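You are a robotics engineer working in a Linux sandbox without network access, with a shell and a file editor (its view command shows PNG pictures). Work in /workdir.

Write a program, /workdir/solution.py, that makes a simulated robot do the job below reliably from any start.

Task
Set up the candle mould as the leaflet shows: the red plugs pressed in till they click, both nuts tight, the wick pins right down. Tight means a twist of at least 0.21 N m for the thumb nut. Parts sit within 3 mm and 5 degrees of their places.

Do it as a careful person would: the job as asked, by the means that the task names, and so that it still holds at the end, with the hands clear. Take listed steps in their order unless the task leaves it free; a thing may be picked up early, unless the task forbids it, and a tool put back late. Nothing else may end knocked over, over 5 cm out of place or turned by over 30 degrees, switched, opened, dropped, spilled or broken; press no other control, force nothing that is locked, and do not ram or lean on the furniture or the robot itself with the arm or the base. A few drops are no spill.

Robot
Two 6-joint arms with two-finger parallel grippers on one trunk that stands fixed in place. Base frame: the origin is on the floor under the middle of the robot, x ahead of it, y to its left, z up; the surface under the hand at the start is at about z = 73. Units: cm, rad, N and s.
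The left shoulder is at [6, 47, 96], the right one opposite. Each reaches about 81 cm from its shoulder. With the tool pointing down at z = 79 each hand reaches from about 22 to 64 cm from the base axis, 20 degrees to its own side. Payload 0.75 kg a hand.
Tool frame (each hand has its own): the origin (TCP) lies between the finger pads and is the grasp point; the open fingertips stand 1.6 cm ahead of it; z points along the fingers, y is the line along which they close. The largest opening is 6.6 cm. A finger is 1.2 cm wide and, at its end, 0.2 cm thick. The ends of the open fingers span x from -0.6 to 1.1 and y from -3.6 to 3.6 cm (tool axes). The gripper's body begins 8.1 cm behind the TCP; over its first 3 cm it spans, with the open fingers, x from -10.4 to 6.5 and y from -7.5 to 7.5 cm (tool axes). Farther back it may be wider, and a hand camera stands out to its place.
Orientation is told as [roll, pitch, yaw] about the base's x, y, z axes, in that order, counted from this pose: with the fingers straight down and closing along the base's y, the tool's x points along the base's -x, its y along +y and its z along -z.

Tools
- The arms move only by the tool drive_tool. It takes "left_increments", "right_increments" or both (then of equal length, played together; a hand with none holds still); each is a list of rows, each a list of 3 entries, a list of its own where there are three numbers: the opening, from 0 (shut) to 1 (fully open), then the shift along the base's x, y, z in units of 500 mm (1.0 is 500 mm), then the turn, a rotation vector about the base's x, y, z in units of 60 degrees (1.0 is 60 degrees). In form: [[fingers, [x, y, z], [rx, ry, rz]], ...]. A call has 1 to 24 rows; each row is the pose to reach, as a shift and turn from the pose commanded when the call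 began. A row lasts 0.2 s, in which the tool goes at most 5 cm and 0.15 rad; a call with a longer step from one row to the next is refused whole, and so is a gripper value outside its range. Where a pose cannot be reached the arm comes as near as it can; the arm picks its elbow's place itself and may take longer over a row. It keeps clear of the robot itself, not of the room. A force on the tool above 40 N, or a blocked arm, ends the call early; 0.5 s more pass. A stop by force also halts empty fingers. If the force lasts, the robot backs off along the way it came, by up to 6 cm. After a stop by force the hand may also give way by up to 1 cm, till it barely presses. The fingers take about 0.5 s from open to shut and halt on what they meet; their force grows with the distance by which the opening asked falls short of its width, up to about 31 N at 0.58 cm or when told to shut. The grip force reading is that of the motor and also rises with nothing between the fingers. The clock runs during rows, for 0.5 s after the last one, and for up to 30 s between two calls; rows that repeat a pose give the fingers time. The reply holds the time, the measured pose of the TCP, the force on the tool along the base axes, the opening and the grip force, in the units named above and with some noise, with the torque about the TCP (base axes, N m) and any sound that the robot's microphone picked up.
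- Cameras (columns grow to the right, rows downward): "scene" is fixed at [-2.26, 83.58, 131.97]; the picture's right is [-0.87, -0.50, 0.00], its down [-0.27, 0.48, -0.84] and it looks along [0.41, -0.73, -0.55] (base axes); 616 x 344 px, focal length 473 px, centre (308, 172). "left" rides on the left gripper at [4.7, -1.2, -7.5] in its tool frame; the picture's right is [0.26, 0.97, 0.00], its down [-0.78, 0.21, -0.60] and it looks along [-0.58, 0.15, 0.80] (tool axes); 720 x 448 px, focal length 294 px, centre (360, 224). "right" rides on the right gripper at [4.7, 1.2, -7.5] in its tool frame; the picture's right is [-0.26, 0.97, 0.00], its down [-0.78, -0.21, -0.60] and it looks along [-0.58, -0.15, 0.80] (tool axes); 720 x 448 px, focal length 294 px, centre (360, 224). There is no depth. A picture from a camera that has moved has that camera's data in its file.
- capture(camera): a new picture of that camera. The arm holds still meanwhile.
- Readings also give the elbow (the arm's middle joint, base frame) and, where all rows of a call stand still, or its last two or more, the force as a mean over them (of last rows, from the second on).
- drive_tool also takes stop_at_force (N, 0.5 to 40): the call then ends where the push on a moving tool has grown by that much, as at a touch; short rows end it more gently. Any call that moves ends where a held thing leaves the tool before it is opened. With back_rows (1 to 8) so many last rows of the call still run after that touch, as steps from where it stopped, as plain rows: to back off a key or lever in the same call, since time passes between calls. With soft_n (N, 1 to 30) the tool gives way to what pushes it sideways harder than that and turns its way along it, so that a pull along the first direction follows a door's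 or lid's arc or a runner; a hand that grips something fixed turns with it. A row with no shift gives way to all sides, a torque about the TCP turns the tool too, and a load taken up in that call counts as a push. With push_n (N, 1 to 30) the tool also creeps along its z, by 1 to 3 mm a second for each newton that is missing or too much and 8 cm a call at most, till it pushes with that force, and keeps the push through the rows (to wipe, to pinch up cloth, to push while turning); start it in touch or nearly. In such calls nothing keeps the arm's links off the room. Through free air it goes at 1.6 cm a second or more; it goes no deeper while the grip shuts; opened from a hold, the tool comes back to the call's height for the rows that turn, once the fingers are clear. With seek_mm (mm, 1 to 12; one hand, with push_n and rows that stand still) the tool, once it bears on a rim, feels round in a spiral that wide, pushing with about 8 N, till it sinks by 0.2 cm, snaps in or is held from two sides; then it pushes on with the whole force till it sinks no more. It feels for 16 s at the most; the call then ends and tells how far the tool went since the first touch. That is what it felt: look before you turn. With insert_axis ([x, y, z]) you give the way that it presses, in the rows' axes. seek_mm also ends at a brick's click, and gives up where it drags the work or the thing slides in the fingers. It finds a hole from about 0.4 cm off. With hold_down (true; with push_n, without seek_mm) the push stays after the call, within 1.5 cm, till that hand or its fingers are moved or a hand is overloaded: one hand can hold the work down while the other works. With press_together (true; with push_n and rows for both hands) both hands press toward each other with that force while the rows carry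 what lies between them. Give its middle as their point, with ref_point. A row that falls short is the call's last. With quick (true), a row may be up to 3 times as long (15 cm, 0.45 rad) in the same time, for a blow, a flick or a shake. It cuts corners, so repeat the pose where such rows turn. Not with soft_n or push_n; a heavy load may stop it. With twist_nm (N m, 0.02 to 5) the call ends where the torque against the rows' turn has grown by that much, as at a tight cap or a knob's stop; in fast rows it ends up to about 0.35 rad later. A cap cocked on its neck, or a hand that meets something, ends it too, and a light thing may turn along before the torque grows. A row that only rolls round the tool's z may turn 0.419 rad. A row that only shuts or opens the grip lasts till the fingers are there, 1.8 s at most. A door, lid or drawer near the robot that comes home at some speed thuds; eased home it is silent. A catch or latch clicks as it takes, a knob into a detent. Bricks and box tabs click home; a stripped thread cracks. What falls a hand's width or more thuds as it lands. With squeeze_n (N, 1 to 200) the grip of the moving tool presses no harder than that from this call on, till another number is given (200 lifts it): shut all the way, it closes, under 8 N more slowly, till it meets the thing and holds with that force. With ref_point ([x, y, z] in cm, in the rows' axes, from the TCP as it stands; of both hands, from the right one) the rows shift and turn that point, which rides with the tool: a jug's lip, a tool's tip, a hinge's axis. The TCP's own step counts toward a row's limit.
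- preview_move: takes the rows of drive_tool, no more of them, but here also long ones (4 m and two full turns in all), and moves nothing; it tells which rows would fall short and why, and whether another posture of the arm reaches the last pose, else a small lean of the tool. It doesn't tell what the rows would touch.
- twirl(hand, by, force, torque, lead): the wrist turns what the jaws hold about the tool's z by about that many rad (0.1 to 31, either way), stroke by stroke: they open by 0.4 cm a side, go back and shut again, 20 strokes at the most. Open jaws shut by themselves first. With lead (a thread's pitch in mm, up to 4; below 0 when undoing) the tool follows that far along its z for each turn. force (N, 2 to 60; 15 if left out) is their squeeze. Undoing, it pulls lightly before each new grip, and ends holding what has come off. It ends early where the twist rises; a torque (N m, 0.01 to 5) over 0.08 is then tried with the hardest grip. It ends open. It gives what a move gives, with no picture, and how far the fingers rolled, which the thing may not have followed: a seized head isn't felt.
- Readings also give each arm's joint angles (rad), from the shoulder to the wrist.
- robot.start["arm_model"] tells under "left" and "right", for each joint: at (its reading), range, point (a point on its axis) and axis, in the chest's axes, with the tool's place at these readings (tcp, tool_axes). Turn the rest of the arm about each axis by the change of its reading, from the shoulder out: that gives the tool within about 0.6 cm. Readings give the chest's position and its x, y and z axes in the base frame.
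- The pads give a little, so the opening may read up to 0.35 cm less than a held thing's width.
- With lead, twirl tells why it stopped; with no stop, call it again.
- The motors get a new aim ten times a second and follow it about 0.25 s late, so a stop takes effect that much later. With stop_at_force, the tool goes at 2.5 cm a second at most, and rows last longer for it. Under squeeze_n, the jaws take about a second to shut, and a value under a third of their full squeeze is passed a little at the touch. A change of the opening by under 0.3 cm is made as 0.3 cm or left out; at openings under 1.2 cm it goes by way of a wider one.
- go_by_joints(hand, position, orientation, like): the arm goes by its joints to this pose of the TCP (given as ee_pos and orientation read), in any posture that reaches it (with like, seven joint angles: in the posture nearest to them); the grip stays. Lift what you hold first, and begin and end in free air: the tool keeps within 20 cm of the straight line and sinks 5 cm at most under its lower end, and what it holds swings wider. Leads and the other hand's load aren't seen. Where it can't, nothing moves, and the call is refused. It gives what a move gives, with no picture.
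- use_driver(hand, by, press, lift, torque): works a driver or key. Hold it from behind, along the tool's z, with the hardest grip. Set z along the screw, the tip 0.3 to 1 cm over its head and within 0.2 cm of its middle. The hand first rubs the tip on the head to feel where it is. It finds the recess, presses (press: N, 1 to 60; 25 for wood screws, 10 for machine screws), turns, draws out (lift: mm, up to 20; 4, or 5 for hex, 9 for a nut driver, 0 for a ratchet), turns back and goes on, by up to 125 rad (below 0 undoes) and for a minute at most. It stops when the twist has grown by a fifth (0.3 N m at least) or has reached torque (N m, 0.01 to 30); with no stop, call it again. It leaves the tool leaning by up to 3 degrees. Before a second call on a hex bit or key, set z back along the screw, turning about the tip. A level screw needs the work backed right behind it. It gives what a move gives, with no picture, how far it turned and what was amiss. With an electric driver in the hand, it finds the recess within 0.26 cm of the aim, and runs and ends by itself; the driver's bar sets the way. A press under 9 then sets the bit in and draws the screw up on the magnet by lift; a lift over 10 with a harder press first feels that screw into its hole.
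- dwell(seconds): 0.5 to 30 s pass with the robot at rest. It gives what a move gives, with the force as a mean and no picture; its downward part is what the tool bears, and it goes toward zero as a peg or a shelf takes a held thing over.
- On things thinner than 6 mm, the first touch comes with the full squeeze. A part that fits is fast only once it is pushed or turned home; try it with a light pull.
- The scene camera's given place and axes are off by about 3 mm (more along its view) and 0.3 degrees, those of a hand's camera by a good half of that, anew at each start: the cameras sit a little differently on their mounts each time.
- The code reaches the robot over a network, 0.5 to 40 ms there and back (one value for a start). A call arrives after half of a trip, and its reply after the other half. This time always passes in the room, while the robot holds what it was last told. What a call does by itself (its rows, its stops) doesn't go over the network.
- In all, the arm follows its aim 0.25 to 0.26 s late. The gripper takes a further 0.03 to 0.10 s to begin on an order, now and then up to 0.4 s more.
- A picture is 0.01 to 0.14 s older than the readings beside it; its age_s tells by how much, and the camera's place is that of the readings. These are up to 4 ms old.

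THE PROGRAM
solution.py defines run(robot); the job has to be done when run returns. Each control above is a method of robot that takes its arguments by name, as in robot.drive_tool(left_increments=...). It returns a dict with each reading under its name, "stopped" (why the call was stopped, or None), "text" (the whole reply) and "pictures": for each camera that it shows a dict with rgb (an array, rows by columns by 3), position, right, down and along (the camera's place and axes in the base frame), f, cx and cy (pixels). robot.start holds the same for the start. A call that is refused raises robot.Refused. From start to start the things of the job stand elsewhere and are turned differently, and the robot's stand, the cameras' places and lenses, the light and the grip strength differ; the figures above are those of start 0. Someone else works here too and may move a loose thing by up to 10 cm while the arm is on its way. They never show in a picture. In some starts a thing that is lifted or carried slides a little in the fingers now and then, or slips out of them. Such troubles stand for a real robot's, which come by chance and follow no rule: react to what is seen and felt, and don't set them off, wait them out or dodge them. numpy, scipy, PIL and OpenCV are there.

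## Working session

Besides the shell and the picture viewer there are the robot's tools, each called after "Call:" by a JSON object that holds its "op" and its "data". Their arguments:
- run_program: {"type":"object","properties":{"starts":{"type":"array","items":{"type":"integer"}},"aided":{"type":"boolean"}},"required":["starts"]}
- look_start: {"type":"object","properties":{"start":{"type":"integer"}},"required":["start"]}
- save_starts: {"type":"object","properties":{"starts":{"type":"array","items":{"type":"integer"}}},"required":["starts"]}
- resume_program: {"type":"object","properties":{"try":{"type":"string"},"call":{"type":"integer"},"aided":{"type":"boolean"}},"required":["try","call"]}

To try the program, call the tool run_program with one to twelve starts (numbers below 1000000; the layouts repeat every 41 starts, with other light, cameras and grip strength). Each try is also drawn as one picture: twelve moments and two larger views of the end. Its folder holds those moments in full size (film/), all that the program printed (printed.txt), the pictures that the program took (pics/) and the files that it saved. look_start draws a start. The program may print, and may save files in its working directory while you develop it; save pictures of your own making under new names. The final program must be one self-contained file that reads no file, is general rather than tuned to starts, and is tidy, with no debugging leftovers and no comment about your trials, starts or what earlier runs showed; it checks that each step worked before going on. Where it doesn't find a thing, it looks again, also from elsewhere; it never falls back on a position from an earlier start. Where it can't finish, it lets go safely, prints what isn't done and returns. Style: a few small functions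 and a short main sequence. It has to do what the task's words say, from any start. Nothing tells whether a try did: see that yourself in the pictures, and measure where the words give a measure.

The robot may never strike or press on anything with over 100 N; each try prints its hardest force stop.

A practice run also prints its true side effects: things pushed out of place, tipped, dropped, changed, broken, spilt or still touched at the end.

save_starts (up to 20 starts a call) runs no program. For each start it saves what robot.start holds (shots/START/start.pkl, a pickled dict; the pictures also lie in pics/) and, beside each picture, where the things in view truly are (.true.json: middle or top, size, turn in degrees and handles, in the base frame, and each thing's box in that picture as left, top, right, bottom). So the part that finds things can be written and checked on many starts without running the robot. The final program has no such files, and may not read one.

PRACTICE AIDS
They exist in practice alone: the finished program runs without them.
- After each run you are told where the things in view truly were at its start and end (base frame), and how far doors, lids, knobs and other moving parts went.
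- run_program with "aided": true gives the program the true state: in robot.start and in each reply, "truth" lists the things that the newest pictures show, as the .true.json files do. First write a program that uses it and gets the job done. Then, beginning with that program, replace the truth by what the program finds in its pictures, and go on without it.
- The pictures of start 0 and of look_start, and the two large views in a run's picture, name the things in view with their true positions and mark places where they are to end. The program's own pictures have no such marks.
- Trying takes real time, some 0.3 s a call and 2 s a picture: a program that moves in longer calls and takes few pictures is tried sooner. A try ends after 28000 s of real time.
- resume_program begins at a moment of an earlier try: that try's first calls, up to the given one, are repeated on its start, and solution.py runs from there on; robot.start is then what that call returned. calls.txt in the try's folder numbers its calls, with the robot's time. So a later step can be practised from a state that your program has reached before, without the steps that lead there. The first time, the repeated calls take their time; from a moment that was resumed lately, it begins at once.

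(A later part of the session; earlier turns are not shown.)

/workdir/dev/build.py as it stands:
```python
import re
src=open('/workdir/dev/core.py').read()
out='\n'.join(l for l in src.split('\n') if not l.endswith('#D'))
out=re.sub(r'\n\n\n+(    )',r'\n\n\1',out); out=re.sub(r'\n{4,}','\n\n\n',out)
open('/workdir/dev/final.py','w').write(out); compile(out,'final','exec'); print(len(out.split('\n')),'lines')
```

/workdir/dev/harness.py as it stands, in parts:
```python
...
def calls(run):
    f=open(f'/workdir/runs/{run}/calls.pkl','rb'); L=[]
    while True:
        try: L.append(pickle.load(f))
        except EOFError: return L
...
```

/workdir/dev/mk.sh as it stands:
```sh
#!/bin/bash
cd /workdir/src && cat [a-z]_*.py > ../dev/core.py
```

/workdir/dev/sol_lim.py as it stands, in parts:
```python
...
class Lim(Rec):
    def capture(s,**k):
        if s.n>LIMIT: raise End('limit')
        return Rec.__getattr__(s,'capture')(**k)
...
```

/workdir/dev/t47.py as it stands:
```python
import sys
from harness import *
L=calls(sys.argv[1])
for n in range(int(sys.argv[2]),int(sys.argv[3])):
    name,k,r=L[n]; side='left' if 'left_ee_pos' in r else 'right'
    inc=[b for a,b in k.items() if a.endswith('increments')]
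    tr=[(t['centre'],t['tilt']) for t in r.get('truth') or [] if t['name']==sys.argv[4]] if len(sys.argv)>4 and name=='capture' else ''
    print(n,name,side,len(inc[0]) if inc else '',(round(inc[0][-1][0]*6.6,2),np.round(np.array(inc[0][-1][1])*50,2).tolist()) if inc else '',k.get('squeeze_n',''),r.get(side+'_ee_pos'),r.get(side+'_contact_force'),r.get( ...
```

View /workdir/v/a.png

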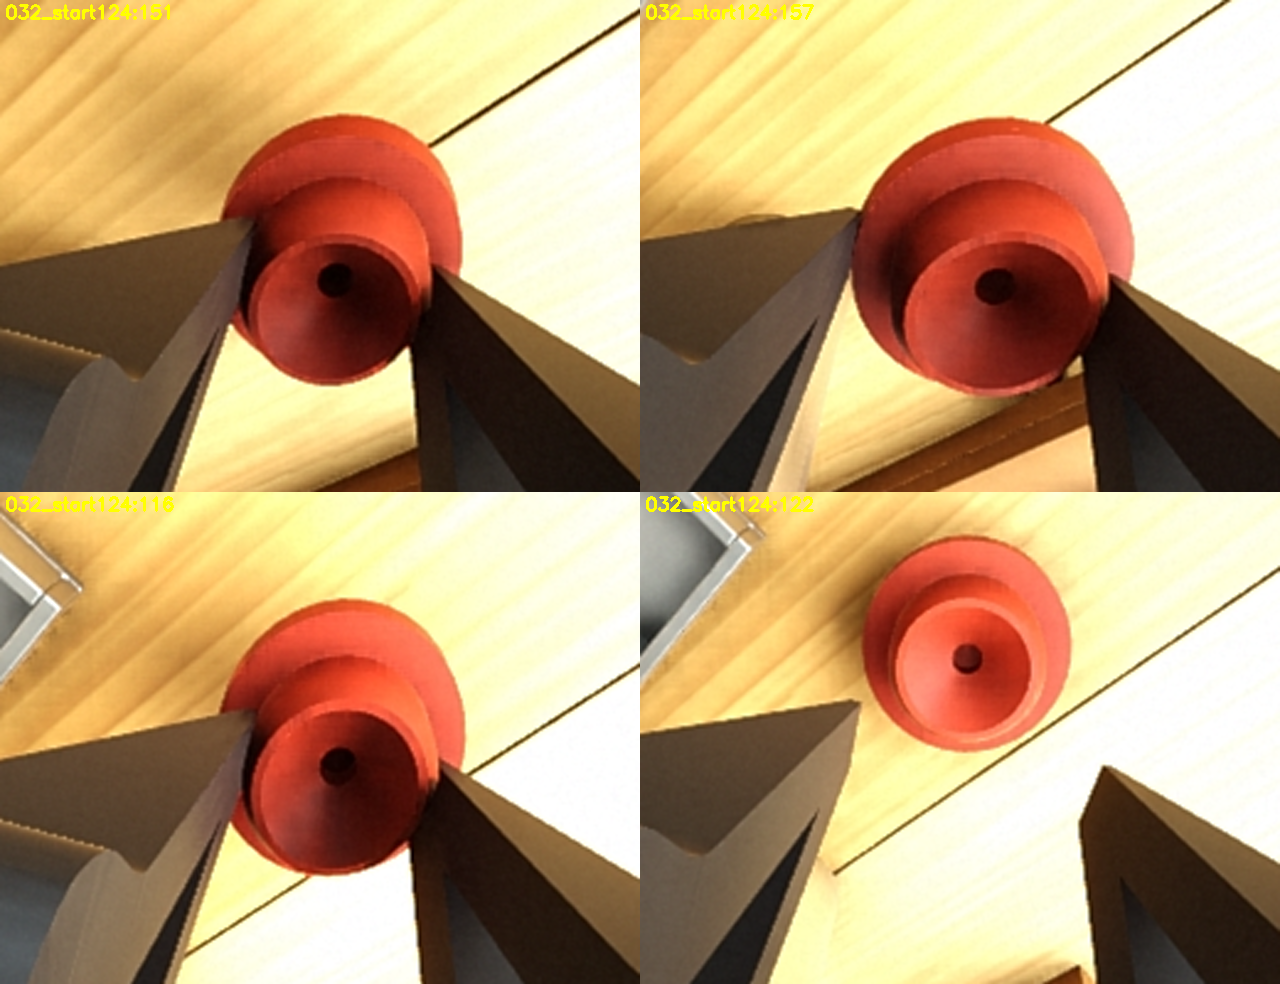

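```bash
cd /workdir/dev; cat > t48.py <<'EOF'
import glob,os,collections,sys
from harness import *
C=collections.Counter()
for d in sorted(glob.glob('../runs/0[23]*/calls.pkl')):
    run=d.split('/')[2]
    if run<'025': continue
    L=calls(run); ev=[]
    for n,(name,k,r) in enumerate(L):
        h=r.get('text','').partition('heard:')[2].split('\n')[0]
        if h: C[name,h.strip()]+=1
        if 'pop' in h or 'snap' in h: ev.append((n,h.strip()))
    if any('pop' in h for n,h in ev) or len(ev)>4: print(run,ev)
print(C)
EOF
python t48.py; sed -n 85,160p ../runs/031_start135/calls.txt | awk '{printf "%s:%s:%s ",$1,$2,substr($4,1,3)}'
```

```text
029_start14 [(89, 'snap'), (111, 'snap'), (189, 'snap'), (213, 'snap'), (600, 'pop'), (602, 'snap'), (618, 'pop'), (619, 'snap')]
030_start4 [(118, 'snap'), (139, 'snap'), (159, 'snap'), (193, 'snap'), (575, 'pop'), (577, 'snap')]
Counter({('drive_tool', 'snap'): 216, ('drive_tool', 'thud'): 60, ('drive_tool', 'thud, thud'): 6, ('drive_tool', 'pop'): 3, ('drive_tool', 'thud, thud, thud'): 1, ('go_by_joints', 'thud, thud'): 1})
85:191.8:dri 86:192.9:dri 87:194.3:dri 88:196.1:dri 89:196.1:cap 90:201.5:dri 91:206.6:dri 92:208.0:dri 93:208.1:cap 94:211.1:dri 95:213.3:dri 96:215.7:dri 97:217.3:dri 98:218.5:dri 99:224.4:dri 100:227.6:dri 101:227.6:cap 102:228.9:dri 103:231.1:dri 104:233.4:dri 105:235.8:dri 106:237.4:dri 107:238.5:dri 108:240.5:dri 109:241.6:dri 110:243.6:dri 111:243.6:cap 112:249.9:dri 113:250.6:dri 114:255.1:dri 115:255.1:cap 116:257.1:dri 117:259.3:dri 118:261.7:dri 119:262.8:dri 120:264.2:dri 121:266.1:dri 122:266.2:cap 123:267.4:dri 124:269.6:dri 125:270.8:dri 126:272.5:dri 127:274.5:dri 128:274.5:cap 129:279.4:dri 130:284.5:dri 131:285.8:dri 132:285.9:cap 133:289.0:dri 134:291.1:dri 135:293.5:dri 136:295.0:dri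 137:296.4:dri 138:302.4:dri 139:305.0:dri 140:305.0:cap 141:306.6:dri 142:308.7:dri 143:311.1:dri 144:312.7:dri 145:313.8:dri 146:315.8:dri 147:317.9:dri 148:320.3:dri 149:322.7:dri 150:325.5:dri 151:326.2:go_ 152:332.0:dri 153:334.6:dri 154:335.9:dri 155:338.9:dri 156:344.0:dri 157:345.3:dri 158:350.4:dri 159:351.4:dri 160:352.3:dri 
```

```bash
cd /workdir/dev; python t47.py 030_start4 570 579 | cut -c1-200; grep -n "call 5[4-9][0-9]" ../runs/030_start4/log.txt | cut -c1-150;  python t47.py 029_start14 597 604 | cut -c1-200;python t47.py 029_start14 615 621 | cut -c1-200; grep -n "call [56][0-9][0-9]" ../runs/029_start14/log.txt | cut -c1-150; grep -n "TIGHT\|turned" ../runs/030_start4/log.txt | tail -9 | cut -c1-220
```

```text
570 drive_tool left 4 (0.0, [-0.03, -0.02, -0.03])  [28.9, 42.96, 104.07] [0.6, 0.4, 0.0] 5.18 0.1 [] 
571 drive_tool left 4 (0.0, [-0.03, -0.02, -0.02])  [28.9, 42.96, 104.07] [0.4, 0.3, 0.1] 5.18 0.0 [] 
572 drive_tool left 4 (0.0, [-0.03, -0.02, -0.02])  [28.88, 42.94, 104.09] [-0.1, -0.6, -0.1] 5.18 0.0 [] 
573 drive_tool left 4 (0.0, [-0.04, -0.01, -0.01])  [28.88, 42.95, 104.09] [1.1, -0.2, 0.8] 5.18 0.0 [] 
574 drive_tool left 4 (0.0, [-0.04, -0.01, -0.01])  [28.88, 42.95, 104.09] [0.3, -0.4, 0.5] 5.18 0.2 [] 
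575 drive_tool left 4 (0.0, [-0.04, -0.01, -0.01])  [28.88, 42.95, 104.09] [0.0, -0.3, 0.7] 5.18 0.0 ['heard: pop'] 
576 capture right    None None None None [] 
577 drive_tool left 1 (5.2, [0.0, 0.0, 0.0])  [28.88, 42.95, 104.09] [0.3, -0.4, 0.6] 5.18 0.0 ['heard: snap'] 
578 drive_tool left 13 (5.2, [0.68, -0.09, 1.14])  [28.87, 42.95, 104.09] [0.7, 0.1, 0.3] 5.18 0.0 [] 
597 drive_tool left 4 (0.0, [0.01, 0.0, 0.02])  [28.92, 43.04, 104.04] [0.5, 0.3, -0.2] 5.21 0.0 [] 
598 drive_tool left 4 (0.0, [0.0, -0.0, 0.01])  [28.92, 43.04, 104.04] [-0.3, -0.1, -0.5] 5.21 0.0 [] 
599 drive_tool left 4 (0.0, [0.0, -0.01, 0.01])  [28.92, 43.04, 104.04] [-0.1, -0.6, -0.4] 5.21 0.1 [] 
600 drive_tool left 4 (0.0, [0.0, -0.01, 0.0])  [28.92, 43.04, 104.04] [0.4, 0.4, 0.2] 5.21 0.0 ['heard: pop'] 
601 capture right    None None None None [] 
602 drive_tool left 1 (5.2, [0.0, 0.0, 0.0])  [28.91, 43.04, 104.04] [-0.6, -0.3, -1.2] 5.21 0.2 ['heard: snap'] 
603 drive_tool left 8 (5.2, [0.09, -0.43, 0.84])  [28.91, 43.04, 104.04] [0.3, -0.1, 1.1] 5.21 0.1 [] 
615 drive_tool left 4 (0.0, [0.02, 0.0, 0.01])  [50.41, 7.7, 88.83] [3.1, -4.0, 0.0] 2.69 29.8 [] 
616 drive_tool left 4 (0.0, [0.02, -0.01, 0.02])  [50.44, 7.71, 88.83] [3.4, -4.6, -0.6] 2.69 29.9 [] 
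617 drive_tool left 4 (0.0, [0.02, -0.02, 0.03])  [50.45, 7.71, 88.86] [1.8, -3.5, -1.2] 2.69 29.6 [] 
618 drive_tool left 4 (0.0, [0.01, -0.02, 0.04])  [50.48, 7.68, 88.92] [2.0, -3.3, -1.5] 2.69 30.2 ['heard: pop'] 
619 drive_tool left 4 (0.0, [0.01, -0.03, 0.05])  [50.49, 7.65, 88.95] [2.8, -3.5, 0.8] 2.69 30.2 ['heard: snap'] 
620 drive_tool left 4 (0.0, [-0.04, 0.0, -0.65])  [50.47, 7.63, 89.01] [0.6, 0.1, -0.2] 2.69 30.1 [] 
253:== checkpoint down call 554 t 1245.4 {'cpu': (0, 523), 'go_by_joints': (2, 2), 'drive_tool': (467, 1957), 'capture': (85, 128)}
314:== checkpoint tight call 655 t 1418.8 {'cpu': (0, 525), 'go_by_joints': (2, 2), 'drive_tool': (563, 2272), 'capture': (90, 134)}
315:  pick pin [  8.  -19.5   0.5] right tilt 42 0 hd -12 to [0.  7.5 2.6] hd 25 cost 1.0 t 1395.1 call 655
326:  pick pin [  8.  -22.9   0.6] right tilt 28 0 hd -15 to [0.  2.5 2.6] hd 46 cost 0.6 t 1471.6 call 679
237:      turned 32.00 2-32 idle 0.07 1130.7 [-0.06 -0.03 -0.06] -135 F [-3.7, 2.3, -0.1] T [-0.11, -0.17, 0.08] 2.72 12.8 clicks 4 0 
238:      turned 37.00 2-32 idle 0.02 1149.3 [-0.06 -0.04 -0.02] -135 F [-5.9, 2.4, -0.8] T [-0.15, -0.12, 0.04] 2.72 12.6 clicks 4 0 
239:      turned 42.00 2-32 idle 0.05 1168.1 [-0.09 -0.07 -0.03] -135 F [-4.1, 2.1, 0.5] T [-0.15, -0.14, 0.06] 2.72 13.4 clicks 4 0 
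240:      turned 46.00 2-26 idle 0.03 1186.1 [-0.06 -0.03 -0.19] -91 F [-3.6, 2.1, 0.3] T [0.02, -0.18, 0.04] 2.72 13.1 clicks 4 0 [(87.5, -158.0), (87.5, -88.0)]
256:      turned 48.00 8-20 idle 0.10 1216.5 [ 0.04 -0.13 -0.04] -45 F [0.7, -1.4, 0.6] T [0.13, 0.06, 0.1] 2.69 33.2 clicks 4 0 [(87.5, 112.0), (87.5, -88.0)]
276:      turned 49.00 0-18 idle 0.13 1262.3 [-0.    0.06 -0.1 ] -21 F [0.1, -1.4, 0.3] T [0.04, -0.29, 0.13] 2.69 33.0 clicks 3 1 [(87.5, 112.0), (87.4, 138.0)]
290:      turned 50.00 8-20 idle 0.29 1301.5 [ 0.02 -0.09 -0.02] -45 F [-2.5, 0.6, 0.4] T [0.09, -0.32, 0.29] 2.69 33.1 clicks 4 1 [(87.4, 23.0), (87.4, 138.0)]
299:      TIGHT 50.17 0-7 idle 0.49 1332.3 [-0.04  0.01 -0.01] 62 F [5.6, 3.8, 0.0] T [0.26, 0.18, 0.49] 2.72 33.3 clicks 4 1 [(87.4, 23.0), (87.4, 86.0)]
302:      TIGHT 50.17 8-9 idle 0.48 1355.7 [0.07 0.05 0.07] 38 F [3.8, -3.3, 1.1] T [0.27, 0.16, 0.5] 2.69 33.1 clicks 4 1 [(87.4, 17.0), (87.4, 86.0)]
```

```bash
cd /workdir; cat > solution.py <<'EOF'
def run(robot):
    print([l for l in robot.start['text'].split('\n') if not l.startswith(('left_','time','chest'))])
    r=robot.capture(camera='right')
    print([(t['centre'],t['tilt']) for t in r.get('truth',[]) if 'plug' in t['name']])
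EOF
```

```text
(no output)
```

Call:
{"op": "resume_program", "data": {"try": "031_start135", "call": 146, "aided": true}}

```text
start 135: the program ran to its end; ended at 316 s after 1 calls; force stops 0; side effects: mould plug2 is still touched; picture: runs/033_start135/film.png
truly, at the start (base frame, cm): pouring pan middle [36.7, -13.3, 73.7], turned -84.0 degrees; wick bar middle [46.8, -7.1, 73.6], turned -86.0 degrees; mould tube middle [60.7, -16.7, 77.2], turned -94.0 degrees; wick pin middle [63.2, -24.5, 80.0], turned -90.0 degrees; mould tube middle [45.0, -41.7, 77.2], turned -113.0 degrees; wick pin middle [63.2, -27.9, 80.0], turned -90.0 degrees; mould tube middle [49.6, -33.7, 77.2], turned -61.0 degrees; wick pin middle [63.2, -31.3, 80.0], turned -90.0 degrees; mould tube middle [36.4, -36.6, 77.2], turned -41.0 degrees; wick pin middle [63.2, -34.7, 80.0], turned -90.0 degrees; rubber plug middle [37.6, 24.4, 74.2], turned -58.0 degrees; rubber plug middle [40.1, 16.4, 74.2], turned -113.0 degrees; rubber plug middle [51.9, 15.7, 74.2], turned -90.0 degrees; rubber plug middle [46.2, 15.0, 74.2], turned -90.0 degrees; thumb nut middle [71.1, 22.7, 73.7], turned 38.0 degrees; thumb nut middle [39.7, 6.5, 73.7], turned 124.0 degrees
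truly, at the end (base frame, cm): pouring pan middle [36.7, -13.3, 73.7], turned -84.0 degrees; wick bar middle [46.8, -7.1, 73.6], turned -86.0 degrees; mould tube middle [45.0, -41.7, 77.2], turned -113.0 degrees; wick pin middle [63.2, -27.9, 80.0], turned -90.0 degrees; mould tube middle [49.6, -33.7, 77.2], turned -61.0 degrees; wick pin middle [63.2, -31.3, 80.0], turned -90.0 degrees; mould tube middle [36.4, -36.6, 77.2], turned -41.0 degrees; wick pin middle [63.2, -34.7, 80.0], turned -90.0 degrees; rubber plug middle [37.6, 24.4, 74.2], turned -58.0 degrees; rubber plug middle [40.1, 16.4, 74.2], turned -113.0 degrees; rubber plug middle [55.2, -7.5, 75.4], turned -158.0 degrees; rubber plug middle [55.2, -12.5, 75.5], turned -158.0 degrees; thumb nut middle [71.1, 22.7, 73.7], turned 38.0 degrees; thumb nut middle [39.7, 6.5, 73.7], turned 124.0 degrees; mould leaflet middle [78.5, -8.5, 86.3], turned -90.0 degrees
['right_ee_pos: [55.13, -7.65, 77.36]', 'right_orientation: [0.028, -0.583, -0.009]', 'right_contact_force: [0.1, -0.3, 22.0]', 'right_ft_torque: [-0.05, -0.01, 0.04]', 'right_grip_width: 2.81', 'right_finger_force: 14.6', 'right_joint angles: [0.796, 0.965, 0.0, 1.098, -0.604, 0.728, 1.183]', 'right_elbow: [25.59, -26.99, 108.19]', "right joints allow a turn about the tool's z of: [1.745, -4.189]", 'heard: snap']
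[([37.6, 24.4, 74.2], 0), ([40.1, 16.4, 74.2], 0), ([55.2, -7.5, 75.4], 0), ([55.2, -12.5, 75.5], 0)]
```

Call:
{"op": "resume_program", "data": {"try": "031_start135", "call": 109, "aided": true}}

```text
start 135: the program ran to its end; ended at 242 s after 1 calls; force stops 0; side effects: mould plug3 is still touched; picture: runs/034_start135/film.png
truly, at the start (base frame, cm): pouring pan middle [36.7, -13.3, 73.7], turned -84.0 degrees; wick bar middle [46.8, -7.1, 73.6], turned -86.0 degrees; mould tube middle [60.7, -16.7, 77.2], turned -94.0 degrees; wick pin middle [63.2, -24.5, 80.0], turned -90.0 degrees; mould tube middle [45.0, -41.7, 77.2], turned -113.0 degrees; wick pin middle [63.2, -27.9, 80.0], turned -90.0 degrees; mould tube middle [49.6, -33.7, 77.2], turned -61.0 degrees; wick pin middle [63.2, -31.3, 80.0], turned -90.0 degrees; mould tube middle [36.4, -36.6, 77.2], turned -41.0 degrees; wick pin middle [63.2, -34.7, 80.0], turned -90.0 degrees; rubber plug middle [37.6, 24.4, 74.2], turned -58.0 degrees; rubber plug middle [40.1, 16.4, 74.2], turned -113.0 degrees; rubber plug middle [51.9, 15.7, 74.2], turned -90.0 degrees; rubber plug middle [46.2, 15.0, 74.2], turned -90.0 degrees; thumb nut middle [71.1, 22.7, 73.7], turned 38.0 degrees; thumb nut middle [39.7, 6.5, 73.7], turned 124.0 degrees
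truly, at the end (base frame, cm): pouring pan middle [36.7, -13.3, 73.7], turned -84.0 degrees; wick bar middle [46.8, -7.1, 73.6], turned -86.0 degrees; wick pin middle [63.2, -24.5, 80.0], turned -90.0 degrees; mould tube middle [45.0, -41.7, 77.2], turned -113.0 degrees; wick pin middle [63.2, -27.9, 80.0], turned -90.0 degrees; mould tube middle [49.6, -33.7, 77.2], turned -61.0 degrees; wick pin middle [63.2, -31.3, 80.0], turned -90.0 degrees; mould tube middle [36.4, -36.6, 77.2], turned -41.0 degrees; wick pin middle [63.2, -34.7, 80.0], turned -90.0 degrees; rubber plug middle [37.6, 24.4, 74.2], turned -58.0 degrees; rubber plug middle [40.1, 16.4, 74.2], turned -113.0 degrees; rubber plug middle [51.9, 15.7, 74.2], turned -90.0 degrees; rubber plug middle [55.2, -12.5, 75.4], turned -166.0 degrees; thumb nut middle [71.1, 22.7, 73.7], turned 38.0 degrees; thumb nut middle [39.7, 6.5, 73.7], turned 124.0 degrees; mould leaflet middle [78.5, -8.5, 86.3], turned -90.0 degrees
['right_ee_pos: [54.9, -12.46, 77.42]', 'right_orientation: [0.023, -0.599, -0.272]', 'right_contact_force: [-0.3, 0.8, 1.3]', 'right_ft_torque: [0.07, -0.01, 0.07]', 'right_grip_width: 3.37', 'right_finger_force: 0.7', 'right_joint angles: [0.775, 0.918, 0.0, 1.197, -0.712, 0.815, 1.485]', 'right_elbow: [25.59, -27.79, 109.49]', "right joints allow a turn about the tool's z of: [1.571, -4.538]"]
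[([37.6, 24.4, 74.2], 0), ([40.1, 16.4, 74.2], 0), ([51.9, 15.7, 74.2], 0), ([55.2, -12.5, 75.4], 0)]
```

Call:
{"op": "resume_program", "data": {"try": "031_start157", "call": 83, "aided": true}}

```text
start 157: the program ran to its end; ended at 179 s after 1 calls; force stops 0; side effects: none; picture: runs/035_start157/film.png
truly, at the start (base frame, cm): pouring pan middle [24.7, 7.9, 73.7], turned -91.0 degrees; wick bar middle [34.7, 3.7, 73.6], turned -87.0 degrees; mould tube middle [31.3, -31.7, 77.2], turned -7.0 degrees; wick pin middle [48.2, -14.5, 80.0], turned -90.0 degrees; mould tube middle [33.1, -20.4, 77.2], turned -77.0 degrees; wick pin middle [48.2, -17.9, 80.0], turned -90.0 degrees; mould tube middle [55.1, -28.3, 77.2], turned 58.0 degrees; wick pin middle [48.2, -21.3, 80.0], turned -90.0 degrees; mould tube middle [39.2, -19.2, 77.2], turned -126.0 degrees; wick pin middle [48.2, -24.7, 80.0], turned -90.0 degrees; rubber plug middle [24.0, 26.9, 74.2], turned -76.0 degrees; rubber plug middle [32.2, 32.4, 74.2], turned -92.0 degrees; rubber plug middle [40.4, 25.7, 74.2], turned -85.0 degrees; thumb nut middle [38.4, 32.3, 73.7], turned 126.0 degrees; thumb nut middle [46.6, 23.2, 73.7], turned -96.0 degrees; mould leaflet middle [60.8, 2.1, 86.3], turned -89.0 degrees
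truly, at the end (base frame, cm): pouring pan middle [24.7, 7.9, 73.7], turned -91.0 degrees; wick bar middle [34.7, 3.7, 73.6], turned -87.0 degrees; mould tube middle [31.3, -31.7, 77.2], turned -7.0 degrees; wick pin middle [48.2, -14.5, 80.0], turned -90.0 degrees; mould tube middle [33.1, -20.4, 77.2], turned -77.0 degrees; wick pin middle [48.2, -17.9, 80.0], turned -90.0 degrees; mould tube middle [55.1, -28.3, 77.2], turned 58.0 degrees; wick pin middle [48.2, -21.3, 80.0], turned -90.0 degrees; mould tube middle [39.2, -19.2, 77.2], turned -126.0 degrees; wick pin middle [48.2, -24.7, 80.0], turned -90.0 degrees; rubber plug middle [24.1, 34.0, 74.2], turned -109.0 degrees; rubber plug middle [18.5, 25.9, 74.2], turned -83.0 degrees; rubber plug middle [32.2, 32.4, 74.2], turned -92.0 degrees; rubber plug middle [40.2, -2.5, 75.4], turned -100.0 degrees; thumb nut middle [38.4, 32.3, 73.7], turned 126.0 degrees; thumb nut middle [46.6, 23.2, 73.7], turned -96.0 degrees
['taken']
[([24.1, 34.0, 74.2], 0), ([18.5, 25.9, 74.2], 0), ([32.2, 32.4, 74.2], 0), ([40.2, -2.5, 75.4], 0)]
```

```bash
cd /workdir/dev; cat > t49.py <<'EOF'
import glob,os,collections,sys
from harness import *
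S=collections.defaultdict(list)
for d in sorted(glob.glob('../runs/0[23]*/calls.pkl')):
    run=d.split('/')[2]
    if run<'028': continue
    L=calls(run); last={}
    for n,(name,k,r) in enumerate(L):
        for side in ('left','right'):
            rows=k.get(side+'_increments')
            if rows:
                o=round(rows[-1][0]*6.6,2)
                if o>0 and last.get(side)==0: S[o].append((r[side+'_finger_force'],round(r[side+'_grip_width']-o,2),run[:3]+run[9:],n))
                last[side]=o
for o,v in sorted(S.items()):
    v.sort(reverse=True); print(o,len(v),np.percentile([x[0] for x in v],[50,90,97]),v[:9])
EOF
python t49.py
```

```text
2.4 109 [0.1 0.4 0.7] [(6.3, -0.03, '03035', 650), (1.1, 0.01, '03038', 724), (0.8, 0.05, '0290', 775), (0.7, 0.05, '03025', 576), (0.7, 0.05, '02920', 608), (0.7, 0.03, '03022', 667), (0.6, 0.05, '0288', 571), (0.6, -0.02, '03024', 676), (0.5, 0.01, '0290', 650)]
3.0 43 [0.1  0.1  0.35] [(0.5, 0.02, '03025', 267), (0.4, 0.04, '03016', 260), (0.2, 0.0, '032135', 254), (0.1, 0.04, '03027', 318), (0.1, 0.04, '0288', 302), (0.1, 0.02, '03059', 426), (0.1, 0.02, '02928', 336), (0.1, 0.02, '0290', 286), (0.1, 0.02, '02832', 273)]
3.35 118 [0.1  0.9  1.45] [(2.5, 0.12, '02959', 150), (2.4, 0.06, '032124', 155), (1.5, 0.04, '02914', 90), (1.5, 0.01, '03022', 158), (1.4, 0.05, '03038', 150), (1.2, 0.04, '03027', 96), (1.1, 0.0, '03024', 89), (1.0, 0.05, '03025', 111), (1.0, 0.01, '02929', 95)]
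3.6 33 [0.1  0.28 0.81] [(1.0, 0.03, '02821', 102), (0.8, 0.07, '02817', 88), (0.3, 0.06, '02813', 129), (0.3, 0.04, '0288', 143), (0.2, 0.03, '02811', 84), (0.2, 0.01, '02813', 111), (0.2, -0.01, '02817', 142), (0.2, -0.02, '02832', 118), (0.2, -0.04, '02832', 157)]
4.0 68 [0.1 0.1 0.2] [(0.2, 0.03, '0304', 364), (0.2, 0.01, '02928', 439), (0.2, 0.0, '02929', 341), (0.2, 0.0, '02915', 76), (0.2, -0.02, '02813', 260), (0.2, -0.04, '03022', 345), (0.1, 0.05, '03016', 305), (0.1, 0.03, '03038', 353), (0.1, 0.03, '03038', 334)]
4.4 141 [0.1 0.1 0.1] [(0.2, -0.01, '02837', 227), (0.2, -0.03, '03027', 250), (0.1, 0.05, '03059', 267), (0.1, 0.05, '0304', 231), (0.1, 0.05, '0304', 67), (0.1, 0.05, '03024', 220), (0.1, 0.05, '02959', 86), (0.1, 0.05, '02920', 196), (0.1, 0.05, '0290', 215)]
4.6 7 [0.1  0.14 0.18] [(0.2, -0.04, '02823', 237), (0.1, -0.01, '032157', 246), (0.1, -0.01, '02915', 279), (0.1, -0.02, '0303', 253), (0.1, -0.03, '02947', 230), (0.0, -0.02, '02813', 223), (0.0, -0.04, '02929', 281)]
4.9 1 [0.1 0.1 0.1] [(0.1, 0.0, '0294', 121)]
5.2 722 [0.05 0.1  0.2 ] [(0.5, 0.02, '03016', 522), (0.3, 0.02, '02959', 550), (0.2, 0.05, '0288', 401), (0.2, 0.04, '02929', 396), (0.2, 0.03, '03059', 663), (0.2, 0.03, '03059', 643), (0.2, 0.03, '03059', 560), (0.2, 0.03, '03059', 512), (0.2, 0.03, '0303', 423)]
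6.2 22 [0.1  0.1  0.14] [(0.2, -0.04, '03025', 252), (0.1, -0.03, '03024', 252), (0.1, -0.04, '02959', 320), (0.1, -0.04, '02921', 262), (0.1, -0.04, '0290', 242), (0.1, -0.04, '02837', 250), (0.1, -0.04, '02817', 277), (0.1, -0.05, '03022', 254), (0.1, -0.05, '02920', 241)]
6.6 1 [0.1 0.1 0.1] [(0.1, 0.0, '032157', 259)]
```

```bash
cd /workdir/dev; bash mk.sh; python build.py; python lint.py; cp final.py ../solution.py; wc -l ../solution.py; cmp ../solution.py ../runs/031_start124/solution.py && echo same; wc -l ../src/*.py
```

```text
1890 lines
once: ['__post_init__']
low_route long 34
toward long 29
long lines []
['    def open(self, width):', '            print(f"Trying again, since {trouble}.")', '        print("The candle mould is set up.")', '        print(f"Not done: {trouble}. Still to be put in place: {\', \'.join(left) or \'nothing\'}.")']
1889 ../solution.py
same
  263 ../src/a_geo.py
  167 ../src/b_see.py
  375 ../src/c_arm.py
  379 ../src/d_bench.py
  245 ../src/e_plan.py
  503 ../src/f_job.py
 1932 total
```

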